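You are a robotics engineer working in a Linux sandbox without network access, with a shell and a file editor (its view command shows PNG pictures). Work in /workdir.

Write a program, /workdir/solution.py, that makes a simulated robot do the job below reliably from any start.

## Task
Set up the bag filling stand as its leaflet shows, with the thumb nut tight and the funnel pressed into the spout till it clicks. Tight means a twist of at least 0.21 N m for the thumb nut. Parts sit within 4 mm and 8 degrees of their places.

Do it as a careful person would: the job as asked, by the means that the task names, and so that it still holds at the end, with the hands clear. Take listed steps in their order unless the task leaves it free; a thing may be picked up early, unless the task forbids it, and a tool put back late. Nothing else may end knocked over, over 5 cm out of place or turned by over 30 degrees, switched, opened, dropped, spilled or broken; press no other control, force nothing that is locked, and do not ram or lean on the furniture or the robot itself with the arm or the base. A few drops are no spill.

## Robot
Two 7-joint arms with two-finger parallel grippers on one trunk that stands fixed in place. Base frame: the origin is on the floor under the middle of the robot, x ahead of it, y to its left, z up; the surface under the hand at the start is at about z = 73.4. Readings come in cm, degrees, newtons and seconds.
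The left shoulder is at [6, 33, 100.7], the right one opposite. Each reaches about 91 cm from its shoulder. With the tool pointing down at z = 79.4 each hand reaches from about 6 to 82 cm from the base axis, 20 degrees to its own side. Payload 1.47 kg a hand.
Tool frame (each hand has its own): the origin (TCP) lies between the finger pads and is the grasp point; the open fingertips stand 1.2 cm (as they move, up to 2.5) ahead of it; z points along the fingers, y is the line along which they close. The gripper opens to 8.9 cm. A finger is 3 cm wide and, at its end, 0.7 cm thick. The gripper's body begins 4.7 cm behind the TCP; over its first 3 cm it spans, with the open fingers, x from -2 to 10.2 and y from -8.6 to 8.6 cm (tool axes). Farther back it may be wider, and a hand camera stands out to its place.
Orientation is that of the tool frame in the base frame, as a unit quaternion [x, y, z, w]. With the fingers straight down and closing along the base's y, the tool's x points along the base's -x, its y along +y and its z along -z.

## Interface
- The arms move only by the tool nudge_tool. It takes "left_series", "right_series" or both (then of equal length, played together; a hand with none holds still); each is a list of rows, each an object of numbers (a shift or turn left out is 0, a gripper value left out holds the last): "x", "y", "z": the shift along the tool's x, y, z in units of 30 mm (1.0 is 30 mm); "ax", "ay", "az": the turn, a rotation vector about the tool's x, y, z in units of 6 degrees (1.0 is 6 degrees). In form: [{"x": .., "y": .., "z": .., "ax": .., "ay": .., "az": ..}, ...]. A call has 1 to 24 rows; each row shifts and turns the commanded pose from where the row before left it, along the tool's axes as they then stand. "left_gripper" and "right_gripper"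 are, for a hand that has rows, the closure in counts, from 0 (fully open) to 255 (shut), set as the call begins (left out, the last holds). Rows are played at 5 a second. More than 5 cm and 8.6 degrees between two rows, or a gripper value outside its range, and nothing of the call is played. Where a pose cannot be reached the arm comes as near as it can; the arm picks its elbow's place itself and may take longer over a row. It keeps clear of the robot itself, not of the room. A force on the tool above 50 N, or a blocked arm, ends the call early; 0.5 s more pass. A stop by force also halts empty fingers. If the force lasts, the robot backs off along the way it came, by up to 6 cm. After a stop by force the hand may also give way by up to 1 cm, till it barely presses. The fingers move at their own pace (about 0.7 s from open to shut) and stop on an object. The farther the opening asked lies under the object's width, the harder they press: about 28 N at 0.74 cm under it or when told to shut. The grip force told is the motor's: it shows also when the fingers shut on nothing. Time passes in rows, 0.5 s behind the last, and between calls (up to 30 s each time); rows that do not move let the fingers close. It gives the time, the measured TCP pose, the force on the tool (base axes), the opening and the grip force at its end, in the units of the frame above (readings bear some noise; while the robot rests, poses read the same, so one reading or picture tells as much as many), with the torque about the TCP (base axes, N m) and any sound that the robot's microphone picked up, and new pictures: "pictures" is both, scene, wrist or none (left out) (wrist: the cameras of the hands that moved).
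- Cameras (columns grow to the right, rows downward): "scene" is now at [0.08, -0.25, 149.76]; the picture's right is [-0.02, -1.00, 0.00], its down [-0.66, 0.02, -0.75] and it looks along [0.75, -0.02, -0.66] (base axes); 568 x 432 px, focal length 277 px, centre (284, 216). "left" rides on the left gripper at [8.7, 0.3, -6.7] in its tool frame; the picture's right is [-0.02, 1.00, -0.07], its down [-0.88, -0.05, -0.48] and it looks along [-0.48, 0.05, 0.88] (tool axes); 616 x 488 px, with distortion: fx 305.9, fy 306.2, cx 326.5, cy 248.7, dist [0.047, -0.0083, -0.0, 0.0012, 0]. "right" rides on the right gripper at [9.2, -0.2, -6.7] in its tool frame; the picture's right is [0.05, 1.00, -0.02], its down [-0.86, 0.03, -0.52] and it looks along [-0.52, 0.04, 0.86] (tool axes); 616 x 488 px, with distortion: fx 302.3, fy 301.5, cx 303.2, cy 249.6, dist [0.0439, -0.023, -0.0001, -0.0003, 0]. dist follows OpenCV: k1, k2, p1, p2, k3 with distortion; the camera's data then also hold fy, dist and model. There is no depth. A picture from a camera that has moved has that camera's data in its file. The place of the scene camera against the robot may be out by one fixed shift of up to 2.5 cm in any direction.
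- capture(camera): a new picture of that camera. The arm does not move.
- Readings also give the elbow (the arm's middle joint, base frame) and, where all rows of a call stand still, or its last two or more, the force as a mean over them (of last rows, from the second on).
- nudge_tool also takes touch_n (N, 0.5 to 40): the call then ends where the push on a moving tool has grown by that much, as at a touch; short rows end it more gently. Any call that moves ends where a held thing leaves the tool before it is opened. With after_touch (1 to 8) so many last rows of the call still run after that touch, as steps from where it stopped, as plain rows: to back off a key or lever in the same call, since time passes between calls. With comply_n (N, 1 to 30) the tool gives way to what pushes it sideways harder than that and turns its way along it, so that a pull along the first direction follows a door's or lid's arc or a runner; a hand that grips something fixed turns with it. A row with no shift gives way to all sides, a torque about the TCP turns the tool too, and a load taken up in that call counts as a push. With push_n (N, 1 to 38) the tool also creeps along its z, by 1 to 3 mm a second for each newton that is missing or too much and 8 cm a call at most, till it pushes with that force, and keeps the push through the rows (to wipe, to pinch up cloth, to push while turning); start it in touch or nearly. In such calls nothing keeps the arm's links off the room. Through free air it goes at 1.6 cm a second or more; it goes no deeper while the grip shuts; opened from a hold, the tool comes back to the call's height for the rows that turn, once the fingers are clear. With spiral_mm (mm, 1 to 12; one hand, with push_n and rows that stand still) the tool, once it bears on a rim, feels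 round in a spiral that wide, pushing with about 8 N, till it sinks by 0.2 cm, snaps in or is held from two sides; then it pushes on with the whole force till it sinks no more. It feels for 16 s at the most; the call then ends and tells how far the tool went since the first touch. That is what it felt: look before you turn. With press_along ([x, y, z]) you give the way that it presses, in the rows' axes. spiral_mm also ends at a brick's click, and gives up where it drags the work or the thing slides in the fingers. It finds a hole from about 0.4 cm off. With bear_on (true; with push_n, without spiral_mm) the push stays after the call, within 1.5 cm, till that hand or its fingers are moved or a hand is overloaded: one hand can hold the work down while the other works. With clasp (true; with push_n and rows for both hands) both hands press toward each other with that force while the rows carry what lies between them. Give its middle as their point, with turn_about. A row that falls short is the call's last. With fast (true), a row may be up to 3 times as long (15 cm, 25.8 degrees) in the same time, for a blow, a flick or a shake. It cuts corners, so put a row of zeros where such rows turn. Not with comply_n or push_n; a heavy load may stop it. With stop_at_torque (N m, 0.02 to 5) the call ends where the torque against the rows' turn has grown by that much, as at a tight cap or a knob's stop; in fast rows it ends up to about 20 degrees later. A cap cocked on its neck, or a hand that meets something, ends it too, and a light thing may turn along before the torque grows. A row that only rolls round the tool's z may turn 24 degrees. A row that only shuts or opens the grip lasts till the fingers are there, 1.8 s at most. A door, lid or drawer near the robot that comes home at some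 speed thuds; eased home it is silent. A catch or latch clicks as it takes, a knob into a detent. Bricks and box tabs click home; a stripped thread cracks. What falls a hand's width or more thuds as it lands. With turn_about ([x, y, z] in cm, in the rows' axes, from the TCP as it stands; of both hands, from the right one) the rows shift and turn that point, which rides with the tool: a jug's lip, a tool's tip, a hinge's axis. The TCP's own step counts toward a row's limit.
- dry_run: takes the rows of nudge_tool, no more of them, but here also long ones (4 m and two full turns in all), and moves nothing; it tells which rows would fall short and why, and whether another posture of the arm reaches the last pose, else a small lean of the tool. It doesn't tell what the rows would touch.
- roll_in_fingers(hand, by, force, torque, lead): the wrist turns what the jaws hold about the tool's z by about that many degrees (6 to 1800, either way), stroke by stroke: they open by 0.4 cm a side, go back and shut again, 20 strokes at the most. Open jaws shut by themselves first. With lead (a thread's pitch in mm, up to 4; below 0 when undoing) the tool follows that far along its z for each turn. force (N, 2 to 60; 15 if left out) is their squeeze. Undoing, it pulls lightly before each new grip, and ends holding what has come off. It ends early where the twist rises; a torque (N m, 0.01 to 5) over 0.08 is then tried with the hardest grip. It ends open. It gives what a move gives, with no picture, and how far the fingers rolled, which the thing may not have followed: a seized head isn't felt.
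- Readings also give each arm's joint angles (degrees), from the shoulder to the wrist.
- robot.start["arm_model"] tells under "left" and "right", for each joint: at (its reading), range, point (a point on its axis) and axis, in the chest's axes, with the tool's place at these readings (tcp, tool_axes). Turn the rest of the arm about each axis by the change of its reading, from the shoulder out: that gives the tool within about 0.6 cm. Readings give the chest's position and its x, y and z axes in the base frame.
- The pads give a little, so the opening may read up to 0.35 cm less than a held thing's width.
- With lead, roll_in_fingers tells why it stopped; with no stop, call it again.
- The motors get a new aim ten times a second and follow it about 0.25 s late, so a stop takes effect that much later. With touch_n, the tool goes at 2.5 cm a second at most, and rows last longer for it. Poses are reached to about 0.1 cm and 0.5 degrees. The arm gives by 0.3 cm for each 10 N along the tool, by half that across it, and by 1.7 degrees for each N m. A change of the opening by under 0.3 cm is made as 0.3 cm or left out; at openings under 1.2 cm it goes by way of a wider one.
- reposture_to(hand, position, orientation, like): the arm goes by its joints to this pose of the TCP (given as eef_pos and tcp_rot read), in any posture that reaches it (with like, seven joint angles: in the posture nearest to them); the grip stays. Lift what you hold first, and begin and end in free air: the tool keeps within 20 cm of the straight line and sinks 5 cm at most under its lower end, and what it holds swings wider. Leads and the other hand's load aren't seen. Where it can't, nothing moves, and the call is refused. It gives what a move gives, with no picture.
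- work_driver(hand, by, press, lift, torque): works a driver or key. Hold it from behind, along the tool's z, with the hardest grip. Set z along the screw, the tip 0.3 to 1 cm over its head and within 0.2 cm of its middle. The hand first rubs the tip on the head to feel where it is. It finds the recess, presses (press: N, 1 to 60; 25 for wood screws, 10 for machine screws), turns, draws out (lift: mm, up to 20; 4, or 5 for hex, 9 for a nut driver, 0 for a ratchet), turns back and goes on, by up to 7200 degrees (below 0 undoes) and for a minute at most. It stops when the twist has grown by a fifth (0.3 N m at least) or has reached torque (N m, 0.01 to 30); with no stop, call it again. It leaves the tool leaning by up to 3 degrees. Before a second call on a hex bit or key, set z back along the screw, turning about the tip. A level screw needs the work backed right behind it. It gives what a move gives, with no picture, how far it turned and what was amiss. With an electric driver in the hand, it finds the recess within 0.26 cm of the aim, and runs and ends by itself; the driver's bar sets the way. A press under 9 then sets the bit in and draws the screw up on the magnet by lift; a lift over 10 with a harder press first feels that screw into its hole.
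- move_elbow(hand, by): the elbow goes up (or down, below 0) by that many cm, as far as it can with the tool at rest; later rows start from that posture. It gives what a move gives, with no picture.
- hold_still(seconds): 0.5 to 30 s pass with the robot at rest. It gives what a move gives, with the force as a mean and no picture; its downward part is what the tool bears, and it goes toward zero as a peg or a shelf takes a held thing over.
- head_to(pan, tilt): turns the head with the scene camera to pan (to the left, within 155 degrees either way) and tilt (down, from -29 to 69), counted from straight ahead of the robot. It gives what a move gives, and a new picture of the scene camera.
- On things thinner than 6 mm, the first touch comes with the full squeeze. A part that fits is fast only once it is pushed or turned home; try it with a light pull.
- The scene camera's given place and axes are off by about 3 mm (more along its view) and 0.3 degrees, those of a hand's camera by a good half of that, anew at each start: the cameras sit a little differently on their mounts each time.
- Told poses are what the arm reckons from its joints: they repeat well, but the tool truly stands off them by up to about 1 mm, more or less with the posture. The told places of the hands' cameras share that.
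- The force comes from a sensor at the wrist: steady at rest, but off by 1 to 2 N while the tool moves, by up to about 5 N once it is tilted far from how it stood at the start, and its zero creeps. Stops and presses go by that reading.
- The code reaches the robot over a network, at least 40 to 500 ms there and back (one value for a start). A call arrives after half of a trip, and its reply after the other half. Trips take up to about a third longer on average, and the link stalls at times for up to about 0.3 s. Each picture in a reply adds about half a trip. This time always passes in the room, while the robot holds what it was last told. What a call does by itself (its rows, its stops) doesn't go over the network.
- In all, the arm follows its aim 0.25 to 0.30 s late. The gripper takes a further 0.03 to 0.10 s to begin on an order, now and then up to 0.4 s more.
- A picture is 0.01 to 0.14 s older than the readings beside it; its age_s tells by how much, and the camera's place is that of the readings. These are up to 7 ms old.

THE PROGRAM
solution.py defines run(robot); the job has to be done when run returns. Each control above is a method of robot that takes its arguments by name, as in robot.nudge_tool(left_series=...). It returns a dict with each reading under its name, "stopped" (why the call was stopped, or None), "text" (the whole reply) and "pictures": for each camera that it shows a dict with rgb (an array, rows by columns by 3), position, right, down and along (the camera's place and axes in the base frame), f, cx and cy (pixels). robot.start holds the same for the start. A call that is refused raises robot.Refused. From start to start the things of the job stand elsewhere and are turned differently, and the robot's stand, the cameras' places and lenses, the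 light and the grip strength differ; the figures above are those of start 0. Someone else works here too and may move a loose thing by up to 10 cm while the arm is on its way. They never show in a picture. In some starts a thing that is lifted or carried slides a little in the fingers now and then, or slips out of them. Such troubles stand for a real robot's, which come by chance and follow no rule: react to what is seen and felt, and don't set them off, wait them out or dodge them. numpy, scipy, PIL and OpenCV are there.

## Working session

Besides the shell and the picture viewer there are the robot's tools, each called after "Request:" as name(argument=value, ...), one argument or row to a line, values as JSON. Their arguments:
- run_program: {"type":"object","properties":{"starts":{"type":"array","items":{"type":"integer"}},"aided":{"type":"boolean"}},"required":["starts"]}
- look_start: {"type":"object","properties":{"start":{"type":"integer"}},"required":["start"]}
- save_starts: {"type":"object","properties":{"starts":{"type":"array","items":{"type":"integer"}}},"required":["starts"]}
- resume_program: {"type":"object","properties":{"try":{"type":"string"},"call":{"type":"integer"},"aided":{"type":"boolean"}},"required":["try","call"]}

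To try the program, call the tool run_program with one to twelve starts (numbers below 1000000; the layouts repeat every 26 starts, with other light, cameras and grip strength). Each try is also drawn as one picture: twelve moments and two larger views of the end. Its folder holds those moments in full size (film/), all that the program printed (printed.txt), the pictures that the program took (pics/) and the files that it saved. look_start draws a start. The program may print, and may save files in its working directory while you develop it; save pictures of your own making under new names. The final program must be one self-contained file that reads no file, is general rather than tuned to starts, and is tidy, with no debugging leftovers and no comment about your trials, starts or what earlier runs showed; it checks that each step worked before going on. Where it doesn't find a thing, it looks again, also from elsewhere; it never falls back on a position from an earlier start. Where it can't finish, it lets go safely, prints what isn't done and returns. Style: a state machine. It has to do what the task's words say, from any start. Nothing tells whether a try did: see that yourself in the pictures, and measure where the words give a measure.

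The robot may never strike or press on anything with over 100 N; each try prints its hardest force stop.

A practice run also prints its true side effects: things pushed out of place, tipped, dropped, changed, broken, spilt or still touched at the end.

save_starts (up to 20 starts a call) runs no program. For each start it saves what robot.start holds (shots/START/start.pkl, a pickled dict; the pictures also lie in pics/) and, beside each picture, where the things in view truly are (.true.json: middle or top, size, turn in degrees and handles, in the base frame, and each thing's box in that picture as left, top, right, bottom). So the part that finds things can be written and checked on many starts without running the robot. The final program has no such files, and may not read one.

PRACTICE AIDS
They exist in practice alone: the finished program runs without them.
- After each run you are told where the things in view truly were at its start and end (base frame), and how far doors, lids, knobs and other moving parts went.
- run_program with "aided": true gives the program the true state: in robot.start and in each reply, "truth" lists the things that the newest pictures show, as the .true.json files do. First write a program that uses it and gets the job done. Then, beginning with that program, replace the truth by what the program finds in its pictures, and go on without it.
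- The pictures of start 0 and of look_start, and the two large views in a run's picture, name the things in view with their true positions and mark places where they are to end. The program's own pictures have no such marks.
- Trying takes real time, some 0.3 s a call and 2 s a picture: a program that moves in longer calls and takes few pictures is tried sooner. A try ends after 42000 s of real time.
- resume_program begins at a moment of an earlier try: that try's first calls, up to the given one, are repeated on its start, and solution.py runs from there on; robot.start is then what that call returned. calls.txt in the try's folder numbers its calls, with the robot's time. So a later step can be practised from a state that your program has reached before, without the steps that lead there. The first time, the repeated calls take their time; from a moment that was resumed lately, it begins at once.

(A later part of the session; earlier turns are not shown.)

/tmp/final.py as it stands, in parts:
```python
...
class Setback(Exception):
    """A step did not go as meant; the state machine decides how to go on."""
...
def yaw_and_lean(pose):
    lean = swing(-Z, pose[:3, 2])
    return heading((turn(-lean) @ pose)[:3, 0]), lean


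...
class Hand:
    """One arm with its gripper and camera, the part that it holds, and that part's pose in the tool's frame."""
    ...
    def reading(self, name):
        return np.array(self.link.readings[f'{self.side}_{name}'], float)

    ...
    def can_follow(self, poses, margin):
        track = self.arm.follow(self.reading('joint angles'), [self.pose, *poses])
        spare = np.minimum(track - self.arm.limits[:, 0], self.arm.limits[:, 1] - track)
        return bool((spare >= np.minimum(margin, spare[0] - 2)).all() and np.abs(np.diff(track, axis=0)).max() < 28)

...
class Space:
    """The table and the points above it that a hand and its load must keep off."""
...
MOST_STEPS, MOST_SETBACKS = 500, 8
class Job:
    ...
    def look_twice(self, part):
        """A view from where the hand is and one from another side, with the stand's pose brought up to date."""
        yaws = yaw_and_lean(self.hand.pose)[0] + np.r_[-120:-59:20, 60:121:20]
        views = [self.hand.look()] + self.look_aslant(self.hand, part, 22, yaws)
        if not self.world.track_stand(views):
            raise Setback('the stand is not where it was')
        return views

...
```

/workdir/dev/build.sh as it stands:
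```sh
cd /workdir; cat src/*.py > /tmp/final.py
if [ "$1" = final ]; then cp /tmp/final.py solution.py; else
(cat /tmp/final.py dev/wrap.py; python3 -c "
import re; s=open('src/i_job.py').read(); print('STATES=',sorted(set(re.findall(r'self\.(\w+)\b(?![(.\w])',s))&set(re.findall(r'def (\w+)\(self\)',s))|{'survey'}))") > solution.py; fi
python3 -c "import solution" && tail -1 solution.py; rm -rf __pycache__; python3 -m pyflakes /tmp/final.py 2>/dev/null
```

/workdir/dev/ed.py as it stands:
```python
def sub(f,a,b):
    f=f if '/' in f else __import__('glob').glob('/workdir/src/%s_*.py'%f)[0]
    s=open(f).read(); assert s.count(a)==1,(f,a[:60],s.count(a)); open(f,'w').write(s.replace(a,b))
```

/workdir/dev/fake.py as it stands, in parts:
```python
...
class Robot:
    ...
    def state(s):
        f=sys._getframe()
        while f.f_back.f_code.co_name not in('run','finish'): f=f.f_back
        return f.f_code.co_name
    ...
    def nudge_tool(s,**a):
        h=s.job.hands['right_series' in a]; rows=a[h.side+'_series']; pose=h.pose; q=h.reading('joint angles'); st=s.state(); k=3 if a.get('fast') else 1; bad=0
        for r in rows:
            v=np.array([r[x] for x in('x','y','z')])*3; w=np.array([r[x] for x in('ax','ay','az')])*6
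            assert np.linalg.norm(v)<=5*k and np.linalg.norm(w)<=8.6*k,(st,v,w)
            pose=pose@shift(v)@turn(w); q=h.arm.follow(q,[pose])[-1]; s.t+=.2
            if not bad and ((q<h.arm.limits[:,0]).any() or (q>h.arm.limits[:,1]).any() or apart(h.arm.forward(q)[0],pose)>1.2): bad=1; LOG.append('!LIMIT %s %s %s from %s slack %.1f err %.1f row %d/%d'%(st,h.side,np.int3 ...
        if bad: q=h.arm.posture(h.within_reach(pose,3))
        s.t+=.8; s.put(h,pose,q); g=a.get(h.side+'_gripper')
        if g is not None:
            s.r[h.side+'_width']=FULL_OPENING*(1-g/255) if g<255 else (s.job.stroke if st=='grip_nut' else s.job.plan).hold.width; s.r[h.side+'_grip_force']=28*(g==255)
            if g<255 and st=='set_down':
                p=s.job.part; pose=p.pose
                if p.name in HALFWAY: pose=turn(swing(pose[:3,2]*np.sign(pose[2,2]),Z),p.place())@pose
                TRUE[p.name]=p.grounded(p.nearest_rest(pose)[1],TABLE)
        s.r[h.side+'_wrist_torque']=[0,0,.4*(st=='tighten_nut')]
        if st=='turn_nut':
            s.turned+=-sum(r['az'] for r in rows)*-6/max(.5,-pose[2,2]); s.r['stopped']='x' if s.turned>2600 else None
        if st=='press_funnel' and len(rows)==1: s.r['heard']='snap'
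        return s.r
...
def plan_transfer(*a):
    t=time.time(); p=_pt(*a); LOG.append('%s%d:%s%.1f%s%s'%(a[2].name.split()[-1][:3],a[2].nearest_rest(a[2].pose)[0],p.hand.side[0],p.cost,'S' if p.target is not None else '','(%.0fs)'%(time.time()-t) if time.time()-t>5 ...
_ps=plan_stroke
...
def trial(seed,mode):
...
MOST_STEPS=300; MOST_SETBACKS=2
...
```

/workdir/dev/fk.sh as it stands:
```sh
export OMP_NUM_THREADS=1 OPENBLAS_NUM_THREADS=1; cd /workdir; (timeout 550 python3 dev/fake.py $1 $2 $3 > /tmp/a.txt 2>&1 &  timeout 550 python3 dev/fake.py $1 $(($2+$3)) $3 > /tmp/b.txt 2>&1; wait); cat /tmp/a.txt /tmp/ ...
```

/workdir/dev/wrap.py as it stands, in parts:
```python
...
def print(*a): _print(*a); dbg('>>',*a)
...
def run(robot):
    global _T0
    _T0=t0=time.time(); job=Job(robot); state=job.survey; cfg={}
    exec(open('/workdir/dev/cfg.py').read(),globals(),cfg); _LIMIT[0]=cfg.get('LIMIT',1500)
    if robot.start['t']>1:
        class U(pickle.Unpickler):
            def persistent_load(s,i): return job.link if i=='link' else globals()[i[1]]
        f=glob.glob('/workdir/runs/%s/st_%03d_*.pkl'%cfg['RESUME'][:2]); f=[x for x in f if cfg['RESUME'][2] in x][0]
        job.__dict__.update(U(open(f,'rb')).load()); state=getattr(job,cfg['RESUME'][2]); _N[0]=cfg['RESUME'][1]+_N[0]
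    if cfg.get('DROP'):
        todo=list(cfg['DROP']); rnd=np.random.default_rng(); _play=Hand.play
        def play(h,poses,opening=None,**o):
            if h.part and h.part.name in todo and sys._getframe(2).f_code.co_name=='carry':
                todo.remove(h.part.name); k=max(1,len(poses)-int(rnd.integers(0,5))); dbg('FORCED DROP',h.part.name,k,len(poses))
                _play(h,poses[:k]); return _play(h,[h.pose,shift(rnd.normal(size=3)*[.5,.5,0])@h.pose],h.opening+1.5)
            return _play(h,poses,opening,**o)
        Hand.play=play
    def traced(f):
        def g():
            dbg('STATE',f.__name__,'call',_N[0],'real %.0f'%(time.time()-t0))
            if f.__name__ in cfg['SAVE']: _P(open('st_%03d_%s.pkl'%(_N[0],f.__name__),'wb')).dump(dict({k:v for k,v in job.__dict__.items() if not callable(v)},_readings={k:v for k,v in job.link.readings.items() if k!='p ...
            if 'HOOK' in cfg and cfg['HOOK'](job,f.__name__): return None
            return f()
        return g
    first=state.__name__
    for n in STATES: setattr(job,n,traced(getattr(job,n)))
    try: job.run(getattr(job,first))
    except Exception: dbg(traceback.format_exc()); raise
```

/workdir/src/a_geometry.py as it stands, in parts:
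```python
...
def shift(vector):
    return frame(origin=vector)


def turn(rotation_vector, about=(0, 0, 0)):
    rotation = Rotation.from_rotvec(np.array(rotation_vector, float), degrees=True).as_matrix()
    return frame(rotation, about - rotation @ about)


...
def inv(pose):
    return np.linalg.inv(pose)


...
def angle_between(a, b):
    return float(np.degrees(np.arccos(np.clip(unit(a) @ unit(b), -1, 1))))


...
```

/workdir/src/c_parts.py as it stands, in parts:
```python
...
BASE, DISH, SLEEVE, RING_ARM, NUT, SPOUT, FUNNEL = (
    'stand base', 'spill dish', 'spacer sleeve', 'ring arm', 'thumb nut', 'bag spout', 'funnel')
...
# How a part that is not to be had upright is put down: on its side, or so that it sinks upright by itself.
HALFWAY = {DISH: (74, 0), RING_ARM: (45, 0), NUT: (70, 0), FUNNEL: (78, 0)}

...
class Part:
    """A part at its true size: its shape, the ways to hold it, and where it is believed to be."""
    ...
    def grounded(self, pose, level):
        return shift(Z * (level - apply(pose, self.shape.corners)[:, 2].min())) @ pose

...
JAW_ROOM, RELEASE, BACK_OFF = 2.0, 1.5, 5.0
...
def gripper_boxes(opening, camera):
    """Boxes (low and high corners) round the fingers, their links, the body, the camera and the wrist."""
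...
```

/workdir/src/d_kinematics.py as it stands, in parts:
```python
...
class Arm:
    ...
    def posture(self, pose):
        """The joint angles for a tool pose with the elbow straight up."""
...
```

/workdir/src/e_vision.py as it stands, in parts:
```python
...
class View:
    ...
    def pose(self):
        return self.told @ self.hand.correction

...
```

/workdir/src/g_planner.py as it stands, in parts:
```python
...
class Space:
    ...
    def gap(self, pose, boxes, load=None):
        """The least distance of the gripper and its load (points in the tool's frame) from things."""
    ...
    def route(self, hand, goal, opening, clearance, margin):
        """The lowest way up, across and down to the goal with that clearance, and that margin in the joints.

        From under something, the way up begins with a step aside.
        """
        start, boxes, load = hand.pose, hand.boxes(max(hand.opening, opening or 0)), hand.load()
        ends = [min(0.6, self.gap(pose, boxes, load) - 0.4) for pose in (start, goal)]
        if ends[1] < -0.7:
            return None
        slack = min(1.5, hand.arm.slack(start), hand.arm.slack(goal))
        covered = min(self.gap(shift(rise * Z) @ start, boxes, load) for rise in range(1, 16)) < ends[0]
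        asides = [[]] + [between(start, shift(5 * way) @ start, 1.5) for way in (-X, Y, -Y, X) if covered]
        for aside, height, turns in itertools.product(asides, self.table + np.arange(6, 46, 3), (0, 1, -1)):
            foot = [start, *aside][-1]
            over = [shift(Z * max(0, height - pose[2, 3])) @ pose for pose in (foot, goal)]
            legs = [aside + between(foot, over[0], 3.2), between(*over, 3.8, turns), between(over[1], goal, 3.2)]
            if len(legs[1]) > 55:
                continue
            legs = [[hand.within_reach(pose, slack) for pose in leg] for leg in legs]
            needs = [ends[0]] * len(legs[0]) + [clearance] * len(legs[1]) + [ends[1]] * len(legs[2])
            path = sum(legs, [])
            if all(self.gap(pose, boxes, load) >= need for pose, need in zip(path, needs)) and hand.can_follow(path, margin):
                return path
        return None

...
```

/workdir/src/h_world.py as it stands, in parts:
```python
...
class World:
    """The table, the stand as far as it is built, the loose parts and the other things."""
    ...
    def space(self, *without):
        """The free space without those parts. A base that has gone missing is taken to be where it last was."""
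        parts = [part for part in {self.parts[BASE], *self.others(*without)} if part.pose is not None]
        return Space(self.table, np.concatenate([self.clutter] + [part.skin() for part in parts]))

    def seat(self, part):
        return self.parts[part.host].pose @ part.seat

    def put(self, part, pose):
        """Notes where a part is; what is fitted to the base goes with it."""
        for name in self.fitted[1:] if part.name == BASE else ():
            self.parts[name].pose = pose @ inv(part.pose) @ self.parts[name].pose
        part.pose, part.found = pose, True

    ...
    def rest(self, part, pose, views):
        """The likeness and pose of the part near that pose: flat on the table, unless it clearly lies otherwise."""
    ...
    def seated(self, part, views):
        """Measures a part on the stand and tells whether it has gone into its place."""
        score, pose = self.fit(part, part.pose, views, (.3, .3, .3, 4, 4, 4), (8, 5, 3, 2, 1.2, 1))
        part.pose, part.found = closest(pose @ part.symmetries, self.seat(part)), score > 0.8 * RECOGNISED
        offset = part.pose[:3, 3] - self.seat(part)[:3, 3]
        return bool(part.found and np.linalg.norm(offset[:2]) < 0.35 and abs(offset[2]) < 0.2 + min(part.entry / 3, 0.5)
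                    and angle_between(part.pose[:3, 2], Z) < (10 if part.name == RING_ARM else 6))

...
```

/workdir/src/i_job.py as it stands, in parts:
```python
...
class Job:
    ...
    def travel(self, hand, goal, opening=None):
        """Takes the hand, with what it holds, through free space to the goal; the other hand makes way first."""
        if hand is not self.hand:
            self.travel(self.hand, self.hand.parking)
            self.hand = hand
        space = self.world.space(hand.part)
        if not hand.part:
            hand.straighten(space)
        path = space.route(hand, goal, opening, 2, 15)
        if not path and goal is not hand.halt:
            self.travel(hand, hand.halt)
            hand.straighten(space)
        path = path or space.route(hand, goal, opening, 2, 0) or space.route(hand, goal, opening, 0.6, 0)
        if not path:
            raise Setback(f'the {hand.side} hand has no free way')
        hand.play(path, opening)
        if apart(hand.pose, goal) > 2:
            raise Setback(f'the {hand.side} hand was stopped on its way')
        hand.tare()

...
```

```bash
cd /workdir && sed -i "s/p.hand.side\[0\],p.cost/(p.hand.side[0] if p.hand else '-'),p.cost/; s/if g<255 else (s.job.stroke/if g<255 or st=='drag' else (s.job.stroke/; s/if p.name in HALFWAY: pose=/if p.name in HALFWAY and not (p.name==NUT and pose[2,2]<.5 and int(s.t)%2): pose=/" dev/fake.py && sh dev/fk.sh o3 0 12 . ; sed -n '119,132p' runs/032_start16/calls.txt | tr '\n' ';'
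```

```text
o3 ok 10 of 24
0 ok   55/1s [ 59 -22] nut1:r12.2 [38 -9]
1 FAIL 90/15s [ 68 -20] nut2:-inf the thumb nut had to be drawn into the open. nut2:-inf the thumb nut had to be drawn into the open. nut2:-inf the thumb nut had to be drawn into the open. [ 60 -43]
2 FAIL 90/28s [59 14] nut2:-inf the thumb nut had to be drawn into the open. nut2:-inf the thumb nut had to be drawn into the open. nut2:-inf the thumb nut had to be drawn into the open. [41 -3]
3 FAIL 88/4s [58 12] nut2:-inf the thumb nut had to be drawn into the open. nut2:-inf the thumb nut had to be drawn into the open. nut2:-inf the thumb nut had to be drawn into the open. [41  7]
4 FAIL 130/26s [62 22] nut1:l22.5S nut1:r19.0S nut1:l14.9 the left hand has no free way. nut0:l3.1 the left hand has no free way. nut0:l3.2 the left hand has no free way. [75 24]
5 ok   71/2s [66  0] nut1:l19.3S nut0:r3.9 [79 22]
6 FAIL 95/3s [60 -7] nut2:-inf the thumb nut had to be drawn into the open. nut2:-inf the thumb nut had to be drawn into the open. nut2:-inf the thumb nut had to be drawn into the open. [ 42 -10]
7 ok   58/1s [67 12] nut1:r15.3 [51  9]
8 ok   55/1s [ 68 -11] nut1:r12.2 !LIMIT approach right [-18  14  72 126 -61  44 -40] from [-40 -21   0 125   0  76 -40] slack 26.8 err 1.4 row 21/24 [50  8]
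9 ok   90/4s [59  1] nut1:l20.4S nut1:r14.8 [71 27]
10 FAIL 84/2s [58 15] nut2:-inf the thumb nut had to be drawn into the open. nut2:-inf the thumb nut had to be drawn into the open. nut2:-inf the thumb nut had to be drawn into the open. [65 33]
11 FAIL 88/9s [62  4] nut2:-inf the thumb nut had to be drawn into the open. nut2:-inf the thumb nut had to be drawn into the open. nut2:-inf the thumb nut had to be drawn into the open. [46 21]
12 FAIL 54/20s [ 68 -15] nut2:-inf the right hand has no free way. nut2:-inf the right hand has no free way. nut2:-inf the right hand has no free way. [78 -7]
13 FAIL 88/5s [66 13] nut2:-inf the thumb nut had to be drawn into the open. nut2:-inf the thumb nut had to be drawn into the open. nut2:-inf the thumb nut had to be drawn into the open. [ 73 -10]
14 FAIL 89/2s [60  6] nut2:-inf the thumb nut had to be drawn into the open. nut2:-inf the thumb nut had to be drawn into the open. nut2:-inf the thumb nut had to be drawn into the open. [43 27]
15 ok   49/1s [66 -7] nut1:r12.1 [ 50 -16]
16 FAIL 83/20s [ 61 -20] nut1:r19.8S nut1:r12.9 the right hand has no free way. nut0:r2.5 the right hand has no free way. !LIMIT recover right [ -20  -14   30  134 -167    1  175] from [ -27   -3   35
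17 FAIL 88/2s [57  1] nut2:-inf the thumb nut had to be drawn into the open. nut2:-inf the thumb nut had to be drawn into the open. nut2:-inf the thumb nut had to be drawn into the open. [50 22]
18 FAIL 90/20s [ 65 -11] nut1:-inf the thumb nut had to be drawn into the open. nut1:-inf the thumb nut had to be drawn into the open. nut1:-inf the thumb nut had to be drawn into the open. [ 68 -28]
19 ok   52/1s [ 68 -11] nut1:r12.2 [45  3]
20 ok   80/2s [ 61 -20] nut1:l19.3S nut1:r11.1 [65 -7]
21 ok   54/1s [63  9] nut1:r12.2 [45 22]
22 FAIL 134/21s [ 58 -22] nut2:-inf the thumb nut had to be drawn into the open. nut2:-inf the thumb nut had to be drawn into the open. nut2:-inf the thumb nut had to be drawn into the open. [56 -3]
23 ok   72/2s [ 64 -18] nut1:r19.5S nut0:r1.7 [ 55 -27]
119 241.2 s nudge_tool;120 241.2 s capture;121 244.4 s nudge_tool;122 244.5 s capture;123 246.2 s nudge_tool;124 246.3 s capture;125 249.0 s nudge_tool;126 250.3 s nudge_tool;127 252.4 s nudge_tool;128 253.4 s nudge_tool;129 255.3 s nudge_tool;130 258.1 s nudge_tool;131 258.2 s capture;132 260.0 s nudge_tool;
```

```bash
cd /workdir && cat > dev/t_nuthold.py <<'EOF'
exec(open('dev/vt.py').read())
nut=Part(NUT,1.); cam=np.array([8.9,0,-6.7])
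def clear(pose,op):
    b=gripper_boxes(op,cam); h=pose[2,3]+(b*pose[2,:3]).min(1).sum(1); return h[[0,1,4,5]].min(),np.delete(h,[0,1,4,5]).min(),angle_between(pose[:3,2],-Z)
def best(rest,hold,op):
    c=[clear(p,op) for p in rest@nut.symmetries@hold.pose]; c=max(c,key=lambda c:min(c[0]-.1,c[1]-1,.2)-c[2]/1000); return '%s%5.2f %4.1f %2.0f'%('*' if c[0]>.1 and c[1]>1 else ' ',*c)
for h in nut.holds:
    ax=inv(h.pose)[:3,2]; p=np.degrees(np.arctan2(ax[0],abs(ax[2])))
    if abs(p)<25: continue
    print(int(h.fits),'%3.0f %.1f'%(p,h.cost),'flat',best(nut.rests[0 if h.fits else 2],h,h.opening),'| edge',best(nut.rests[1],h,h.opening),*['| %d '%a+best(shift(.6*Z)@nut.grounded(turn(X*a),0),h,h.width+RELEASE) for a in(70,80,90) if not h.fits])
EOF
python3 dev/t_nuthold.py
```

```text
1 -30 3.0 flat * 0.47  2.4 30 | edge  -1.42 -1.1 62
1  30 3.0 flat * 0.47  3.9 30 | edge  -1.42 -5.4 62
0  30 3.0 flat * 0.47  2.4 30 | edge  -1.42 -1.1 62 | 70  -0.18 -5.7 80 | 80  -0.05 -1.3 70 | 90 * 0.10  1.5 60
0 -30 3.0 flat * 0.47  3.9 30 | edge  -1.42 -5.4 62 | 70  -0.18 -8.6 80 | 80  -0.05 -6.7 70 | 90  -1.21 -4.3 66
1 -40 4.0 flat   0.45  0.1 40 | edge  -1.42  0.4 52
1  40 4.0 flat * 0.45  3.5 40 | edge  -1.42 -3.4 52
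0  40 4.0 flat   0.45  0.1 40 | edge  -1.42  0.4 52 | 70  -0.33 -1.6 70 | 80  -0.13  1.2 60 | 90   0.09  2.7 50
0 -40 4.0 flat * 0.45  3.5 40 | edge  -1.42 -3.4 52 | 70  -0.33 -7.0 70 | 80  -0.13 -4.8 60 | 90   0.09 -2.4 50
1 -50 5.0 flat   0.43 -2.1 50 | edge  -1.20  1.1 43
1  50 5.0 flat * 0.43  3.0 50 | edge  -1.20 -1.1 43
0  50 5.0 flat   0.43 -2.1 50 | edge  -1.20  1.1 43 | 70  -0.25  1.1 60 | 80   0.02  2.6 50 | 90 * 0.31  3.4 40
0 -50 5.0 flat * 0.43  3.0 50 | edge  -1.20 -1.1 43 | 70  -0.25 -4.9 60 | 80   0.02 -2.5 50 | 90   0.31  0.0 40
1 -40 5.2 flat   0.45  0.1 40 | edge  -0.28  1.5 52
1  40 5.2 flat * 0.45  3.5 40 | edge  -0.28 -2.3 52
0  40 5.2 flat   0.45  0.1 40 | edge  -0.28  1.5 52 | 70   0.80 -0.5 70 | 80 * 1.05  2.4 60 | 90 * 1.29  3.9 50
0 -40 5.2 flat * 0.45  3.5 40 | edge  -0.28 -2.3 52 | 70   0.80 -5.8 70 | 80   1.05 -3.6 60 | 90   1.29 -1.2 50
1 -60 6.0 flat   0.40 -4.3 60 | edge  -0.78  1.9 35
1  60 6.0 flat * 0.40  1.7 60 | edge  -0.78  1.5 35
0  60 6.0 flat   0.40 -4.3 60 | edge  -0.78  1.9 35 | 70   0.07  2.6 50 | 80 * 0.41  3.5 40 | 90 * 0.75  4.2 30
0 -60 6.0 flat * 0.40  1.7 60 | edge  -0.78  1.5 35 | 70   0.07 -2.4 50 | 80   0.41  0.1 40 | 90 * 0.75  2.7 30
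1 -50 6.2 flat   0.43 -2.1 50 | edge  -0.06  2.2 43
1  50 6.2 flat * 0.43  3.0 50 | edge  -0.06  0.1 43
0  50 6.2 flat   0.43 -2.1 50 | edge  -0.06  2.2 43 | 70 * 0.88  2.2 60 | 80 * 1.20  3.8 50 | 90 * 1.51  4.6 40
0 -50 6.2 flat * 0.43  3.0 50 | edge  -0.06  0.1 43 | 70   0.88 -3.8 60 | 80   1.20 -1.3 50 | 90 * 1.51  1.2 40
1 -60 7.2 flat   0.40 -4.3 60 | edge * 0.36  3.0 35
1  60 7.2 flat * 0.40  1.7 60 | edge * 0.36  2.6 35
0  60 7.2 flat   0.40 -4.3 60 | edge * 0.36  3.0 35 | 70 * 1.20  3.8 50 | 80 * 1.59  4.7 40 | 90 * 1.95  5.4 30
0 -60 7.2 flat * 0.40  1.7 60 | edge * 0.36  2.6 35 | 70   1.20 -1.3 50 | 80 * 1.59  1.3 40 | 90 * 1.95  3.9 30
```

```bash
cd /workdir && python3 - <<'EOF'
exec(open('dev/ed.py').read())
sub('c','NUT: (70, 0)','NUT: (82, 0)')
EOF
sh dev/fk.sh o3 0 12 . ; cat > dev/t_way.py <<'EOF'
import sys; A=sys.argv[1:]; sys.argv=sys.argv[:1]; exec(open('dev/fake.py').read())
_r=Space.route
def route(s,h,goal,op,cl,mg):
    p=_r(s,h,goal,op,cl,mg)
    if not p:
        cf=Hand.can_follow; Hand.can_follow=lambda *a:True; q=_r(s,h,goal,op,cl,mg); Hand.can_follow=cf
        _print(RB.state(),'halt' if goal is h.halt else 'park' if goal is h.parking else '',cl,mg,'joints' if q else 'space',np.int32(h.reading('joint angles')),h.pose[:3,3].round(0),*map(np.round,yaw_and_lean(h.pose)),'->',goal[:3,3].round(0),*map(np.round,yaw_and_lean(goal)),np.int32(h.arm.posture(goal)))
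    return p
Space.route=route; MOST_STEPS=32; MOST_SETBACKS=1
for s in A[1:]: trial(int(s),A[0])
_print(job.hands[0].arm.limits.T)
EOF
timeout 300 python3 dev/t_way.py o3 4 16 | cut -c1-200
```

```text
o3 ok 18 of 24
0 ok   55/1s [ 59 -22] nut1:r12.2 [38 -9]
1 FAIL 90/16s [ 68 -20] nut2:-inf the thumb nut had to be drawn into the open. nut2:-inf the thumb nut had to be drawn into the open. nut2:-inf the thumb nut had to be drawn into the open. [ 60 -43]
2 ok   84/3s [59 14] nut2:l19.6S nut1:r9.6 [41 -3]
3 ok   77/3s [58 12] nut2:l20.6S nut1:r10.8 [41  7]
4 FAIL 104/21s [62 22] nut1:l21.6S nut1:r16.9S nut1:l14.9 the right hand has no free way. nut1:l15.5 the right hand has no free way. nut1:l16.9 the left hand has no free way. [75 24]
5 ok   71/2s [66  0] nut1:l18.4S nut0:r3.9 [79 22]
6 ok   75/2s [60 -7] nut2:l20.6S nut0:r1.9 [ 42 -10]
7 ok   58/1s [67 12] nut1:r15.3 [51  9]
8 ok   55/1s [ 68 -11] nut1:r12.2 !LIMIT approach right [-18  14  72 126 -61  44 -40] from [-40 -21   0 125   0  76 -40] slack 26.8 err 1.4 row 21/24 [50  8]
9 ok   76/2s [59  1] nut1:l19.0S nut1:l10.6 [71 27]
10 ok   68/2s [58 15] nut2:l20.4S nut1:l12.8 [65 33]
11 ok   65/1s [62  4] nut2:l19.4S nut0:l2.5 [46 21]
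12 FAIL 54/21s [ 68 -15] nut2:-inf the right hand has no free way. nut2:-inf the right hand has no free way. nut2:-inf the right hand has no free way. [78 -7]
13 FAIL 88/5s [66 13] nut2:-inf the thumb nut had to be drawn into the open. nut2:-inf the thumb nut had to be drawn into the open. nut2:-inf the thumb nut had to be drawn into the open. [ 73 -10]
14 ok   90/4s [60  6] nut2:r20.3S nut1:l10.8 [43 27]
15 ok   49/1s [66 -7] nut1:r12.1 [ 50 -16]
16 FAIL 83/21s [ 61 -20] nut1:r18.8S nut1:r12.9 the right hand has no free way. nut0:r2.5 the right hand has no free way. !LIMIT recover right [ -20  -14   30  134 -167    1  175] from [ -27   -3   35
17 ok   74/2s [57  1] nut2:l19.3S nut1:l10.5 [50 22]
18 FAIL 90/20s [ 65 -11] nut1:-inf the thumb nut had to be drawn into the open. nut1:-inf the thumb nut had to be drawn into the open. nut1:-inf the thumb nut had to be drawn into the open. [ 68 -28]
19 ok   52/1s [ 68 -11] nut1:r12.2 [45  3]
20 ok   76/1s [ 61 -20] nut1:r18.4S nut1:r11.4 [65 -7]
21 ok   54/1s [63  9] nut1:r12.2 [45 22]
22 ok   72/2s [ 58 -22] nut2:l20.8S nut0:r1.7 [56 -3]
23 ok   70/2s [ 64 -18] nut1:r18.6S nut0:r1.7 [ 55 -27]
approach park 2 15 joints [ 52  22 -16 138 -38 -22  28] [43.  6. 81.] 52.0 [ 30. -23.   0.] -> [ 34. -57. 105.] 0.0 [ 0. -0.  0.] [-40 -21   0 125   0  76 -40]
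approach halt 2 15 joints [ 52  22 -16 138 -38 -22  28] [43.  6. 81.] 52.0 [ 30. -23.   0.] -> [ 56. -23. 108.] 0.0 [ 0. -0.  0.] [11  6  0 91  0 82 11]
approach halt 2 0 joints [ 52  22 -16 138 -38 -22  28] [43.  6. 81.] 52.0 [ 30. -23.   0.] -> [ 56. -23. 108.] 0.0 [ 0. -0.  0.] [11  6  0 91  0 82 11]
approach halt 0.6 0 joints [ 52  22 -16 138 -38 -22  28] [43.  6. 81.] 52.0 [ 30. -23.   0.] -> [ 56. -23. 108.] 0.0 [ 0. -0.  0.] [11  6  0 91  0 82 11]
approach park 2 15 joints [ 47  11 -13 144 -45 -18  31] [42.  4. 85.] 52.0 [ 30. -23.   0.] -> [ 34. -57. 105.] 0.0 [ 0. -0.  0.] [-40 -21   0 125   0  76 -40]
approach halt 2 15 joints [ 47  11 -13 144 -45 -18  31] [42.  4. 85.] 52.0 [ 30. -23.   0.] -> [ 56. -23. 108.] 0.0 [ 0. -0.  0.] [11  6  0 91  0 82 11]
approach halt 2 0 joints [ 47  11 -13 144 -45 -18  31] [42.  4. 85.] 52.0 [ 30. -23.   0.] -> [ 56. -23. 108.] 0.0 [ 0. -0.  0.] [11  6  0 91  0 82 11]
approach halt 0.6 0 joints [ 47  11 -13 144 -45 -18  31] [42.  4. 85.] 52.0 [ 30. -23.   0.] -> [ 56. -23. 108.] 0.0 [ 0. -0.  0.] [11  6  0 91  0 82 11]
4 FAIL 85/13s [62 22] nut1:l21.6S R nut1:r16.9S R*2 nut1:l14.9 Setback: the right hand has no free way. nut1:l15.5 Setback: the right hand has no free way. R [75 24]
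inspect  2 15 joints [ -28    0   32  130 -122   11  119] [ 63. -23.  95.] 4.0 [  5. -60.   0.] -> [ 65. -23. 103.] 64.0 [  0. -15.   0.] [ 11  11   0  97  -3  56 -51]
inspect halt 2 15 joints [ -28    0   32  130 -122   11  119] [ 63. -23.  95.] 4.0 [  5. -60.   0.] -> [ 56. -23. 108.] 0.0 [ 0. -0.  0.] [11  6  0 91  0 82 11]
inspect halt 2 0 joints [ -28    0   32  130 -122   11  119] [ 63. -23.  95.] 4.0 [  5. -60.   0.] -> [ 56. -23. 108.] 0.0 [ 0. -0.  0.] [11  6  0 91  0 82 11]
inspect halt 0.6 0 joints [ -28    0   32  130 -122   11  119] [ 63. -23.  95.] 4.0 [  5. -60.   0.] -> [ 56. -23. 108.] 0.0 [ 0. -0.  0.] [11  6  0 91  0 82 11]
approach  2 15 joints [ -27   -3   35  129 -158    6  162] [ 59. -24.  97.] 4.0 [  5. -60.   0.] -> [ 69. -23. 104.] 4.0 [ 0. -0.  0.] [ 9 37  0 51  0 90  4]
approach halt 2 15 joints [ -27   -3   35  129 -158    6  162] [ 59. -24.  97.] 4.0 [  5. -60.   0.] -> [ 56. -23. 108.] 0.0 [ 0. -0.  0.] [11  6  0 91  0 82 11]
approach halt 2 0 joints [ -27   -3   35  129 -158    6  162] [ 59. -24.  97.] 4.0 [  5. -60.   0.] -> [ 56. -23. 108.] 0.0 [ 0. -0.  0.] [11  6  0 91  0 82 11]
approach halt 0.6 0 joints [ -27   -3   35  129 -158    6  162] [ 59. -24.  97.] 4.0 [  5. -60.   0.] -> [ 56. -23. 108.] 0.0 [ 0. -0.  0.] [11  6  0 91  0 82 11]
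travel park 2 15 joints [-68   9  69 184 -32 -32   9] [ 55. -24. 100.] 4.0 [  5. -60.   0.] -> [ 34. -57. 105.] 0.0 [ 0. -0.  0.] [-40 -21   0 125   0  76 -40]
travel halt 2 15 joints [-68   9  69 184 -32 -32   9] [ 55. -24. 100.] 4.0 [  5. -60.   0.] -> [ 56. -23. 108.] 0.0 [ 0. -0.  0.] [11  6  0 91  0 82 11]
travel halt 2 0 joints [-68   9  69 184 -32 -32   9] [ 55. -24. 100.] 4.0 [  5. -60.   0.] -> [ 56. -23. 108.] 0.0 [ 0. -0.  0.] [11  6  0 91  0 82 11]
travel halt 0.6 0 joints [-68   9  69 184 -32 -32   9] [ 55. -24. 100.] 4.0 [  5. -60.   0.] -> [ 56. -23. 108.] 0.0 [ 0. -0.  0.] [11  6  0 91  0 82 11]
16 FAIL 76/18s [ 61 -20] nut1:r18.8S R*2 nut1:r12.9 R*2 Setback: the right hand has no free way. nut0:r2.5 Setback: the right hand has no free way. !LIMIT let_go right [ -20  -14   30  134 -167    1  
[[-175. -116. -175.   -3. -175.  -95. -175.]
 [ 175.  118.  175.  181.  175.  178.  175.]]
```

```bash
cd /workdir && python3 - <<'EOF'
exec(open('dev/ed.py').read())
if 'margin is None' not in open('src/g_planner.py').read():
    sub('g','''with that clearance, and that margin in the joints.
''','''with that clearance, and that margin, if any, in the joints.
''')
    sub('g','''            if all(self.gap(pose, boxes, load) >= need for pose, need in zip(path, needs)) and hand.can_follow(path, margin):
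''','''            if (all(self.gap(pose, boxes, load) >= need for pose, need in zip(path, needs))
                    and (margin is None or hand.can_follow(path, margin))):
''')
    sub('i','''        if not path:
            raise Setback(f'the {hand.side} hand has no free way')
''','''        if not path and goal is hand.halt:
            path = space.route(hand, goal, opening, 3, None)
        if not path:
            raise Setback(f'the {hand.side} hand has no free way')
''')
EOF
grep -n "margin is None\|NUT: (82" src/*.py | cut -c1-140; sh dev/fk.sh o3 0 12; sh dev/fk.sh o0 0 4
cat > dev/cfg.py <<'EOF'
SAVE=('choose','carry','align','insert','inspect','recover','reach_nut','take','set_down')
LIMIT=3600
if not hasattr(World,'_m'):
    World._m=World.missing
    World.missing=lambda s:[p for p in s._m() if getattr(s,'ready',0) or p.name not in(DISH,SLEEVE,RING_ARM)]
def HOOK(job,name):
    w=job.world
    if name=='choose' and not getattr(w,'ready',0):
        w.ready=1
        for n in(DISH,SLEEVE,RING_ARM):
            p=w.parts[n]; w.put(p,w.seat(p)@turn(Y*-6*(n==RING_ARM)))
        V=job.look_twice(w.parts[RING_ARM])
        for n in(DISH,SLEEVE,RING_ARM):
            w.seated(w.parts[n],V); w.parts[n].found=True; w.fitted.append(n)
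EOF
sed -i "s/if robot.start\['t'\]>1:/if robot.start['t']>1 and 'RESUME' in cfg:/" dev/wrap.py; sh dev/build.sh
```

```text
src/c_parts.py:45:HALFWAY = {DISH: (74, 0), RING_ARM: (45, 0), NUT: (82, 0), FUNNEL: (78, 0)}
src/g_planner.py:47:                    and (margin is None or hand.can_follow(path, margin))):
o3 ok 20 of 24
1 FAIL 90/16s [ 68 -20] nut2:-inf the thumb nut had to be drawn into the open. nut2:-inf the thumb nut had to be drawn into the open. nut2:-inf the thumb nut had to be drawn into the open. [ 60 -43]
4 ok   130/15s [62 22] nut1:l21.6S nut1:r16.9S nut1:l14.9 the left hand has no free way. nut1:l15.5 [75 24]
8 ok   55/1s [ 68 -11] nut1:r12.2 !LIMIT approach right [-18  14  72 126 -61  44 -40] from [-40 -21   0 125   0  76 -40] slack 26.8 err 1.4 row 21/24 [50  8]
12 FAIL 54/22s [ 68 -15] nut2:-inf the right hand has no free way. nut2:-inf the right hand has no free way. nut2:-inf the right hand has no free way. [78 -7]
13 FAIL 88/6s [66 13] nut2:-inf the thumb nut had to be drawn into the open. nut2:-inf the thumb nut had to be drawn into the open. nut2:-inf the thumb nut had to be drawn into the open. [ 73 -10]
16 ok   80/8s [ 61 -20] nut1:r18.8S nut1:r12.9 !LIMIT inspect right [-13  -2  19 142 -20   0  22] from [ -28    0   32  130 -122   11  119] slack 30.0 err 4.2 row 2/10 [ 63 -49]
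18 FAIL 90/20s [ 65 -11] nut1:-inf the thumb nut had to be drawn into the open. nut1:-inf the thumb nut had to be drawn into the open. nut1:-inf the thumb nut had to be drawn into the open. [ 68 -28]
o0 ok 7 of 8
1 ok   95/10s [ 68 -20] dis1:l16.0S !LIMIT set_down left [-55  16  90 131  59 -15 -56] from [-34  76  63 132   5 -60 -70] slack 29.9 err 10.9 row 5/14 dis0:r3.5 !LIMIT approach right [-59 -14 107 121 
3 FAIL 147/7s [58 12] dis1:-inf the spill dish had to be drawn into the open. dis1:-inf the spill dish had to be drawn into the open. dis1:-inf the spill dish had to be drawn into the open. [73  0]
6 ok   89/11s [60 -7] dis1:l16.0S !LIMIT set_down left [ 67   6 -10 137  29  -8  -5] from [ 45  58  28 107  27 -57 -32] slack 28.0 err 5.2 row 7/19 dis0:r3.5 [ 41 -25]
7 ok   83/5s [67 12] !LIMIT first_ right [-101    3   97   98   -2   82 -134] from [ -56   30   74   96  -30   76 -156] slack 13.3 err 1.8 row 9/24 dis1:r16.0S dis0:l3.5 [47  8]
STATES= ['align', 'approach', 'carry', 'check_nut', 'check_stand', 'choose', 'drag', 'grip_nut', 'insert', 'inspect', 'press_funnel', 'put_back', 'reach_nut', 'recover', 'search', 'set_down', 'survey', 'swing_back', 'take', 'tighten_nut', 'touch_funnel', 'turn_nut']
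```

Request:
resume_program(
  try="032_start16",
  call=141,
  aided=true,
)

```text
start 16: the program ran to its end; ended at 887 s after 374 calls; force stops 0; side effects: none; picture: runs/033_start16/film.png
truly, at the start (base frame, cm): spill dish middle [70.9, 9.5, 73.8], turned -177.0 degrees; spacer sleeve middle [59.5, -5.6, 78.9], turned -110.0 degrees; ring arm middle [78.8, -4.5, 73.3], turned 47.0 degrees; bag spout middle [47.7, -26.5, 75.7], turned -2.0 degrees; thumb nut middle [55.3, -13.0, 73.3], turned -52.0 degrees; filling funnel middle [56.1, -32.0, 76.3], turned -16.0 degrees; filling stand base middle [71.5, -17.8, 80.9], turned -61.0 degrees
truly, at the end (base frame, cm): spill dish middle [69.6, -18.8, 75.0], turned 136.0 degrees; spacer sleeve middle [76.4, -15.0, 80.1], turned -114.0 degrees; ring arm middle [72.5, -17.2, 87.2], turned -62.0 degrees; bag spout middle [69.5, -18.7, 86.3], turned 72.0 degrees; thumb nut middle [76.4, -15.0, 88.6], turned -161.0 degrees; filling funnel middle [69.5, -18.7, 91.8], turned -38.0 degrees; sealer press arm middle [52.5, -84.7, 98.3], turned to 100.0 degrees (shut 0.0, open 100.0); burnt bar middle [51.3, -52.1, 74.4], turned -116.0 degrees; bar rest middle [51.3, -52.1, 73.2], turned -116.0 degrees; new bar middle [59.1, -65.5, 79.5], turned -109.0 degrees; terminal nut middle [55.9, -74.9, 80.8], turned -109.0 degrees; terminal nut middle [62.4, -56.0, 80.8], turned -109.0 degrees; bag sealer middle [57.7, -68.8, 78.4], turned -109.0 degrees; scrap tray middle [38.4, -84.4, 73.7], turned -98.0 degrees
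truly, parts that move: sealer press arm turns from 0 (shut) to 100 (open) degrees: 100 at the start, 100 to 100 on the way, 100 at the end
The stand base is found.
Setback: the thumb nut is not in the fingers as it was.
Setback: the thumb nut is not in the fingers as it was.
The thumb nut is in its place.
The thumb nut is tight at 0.36 N m.
The bag spout is in its place.
The funnel is in its place.
The funnel has clicked into the spout.
The bag filling stand is set up.
```

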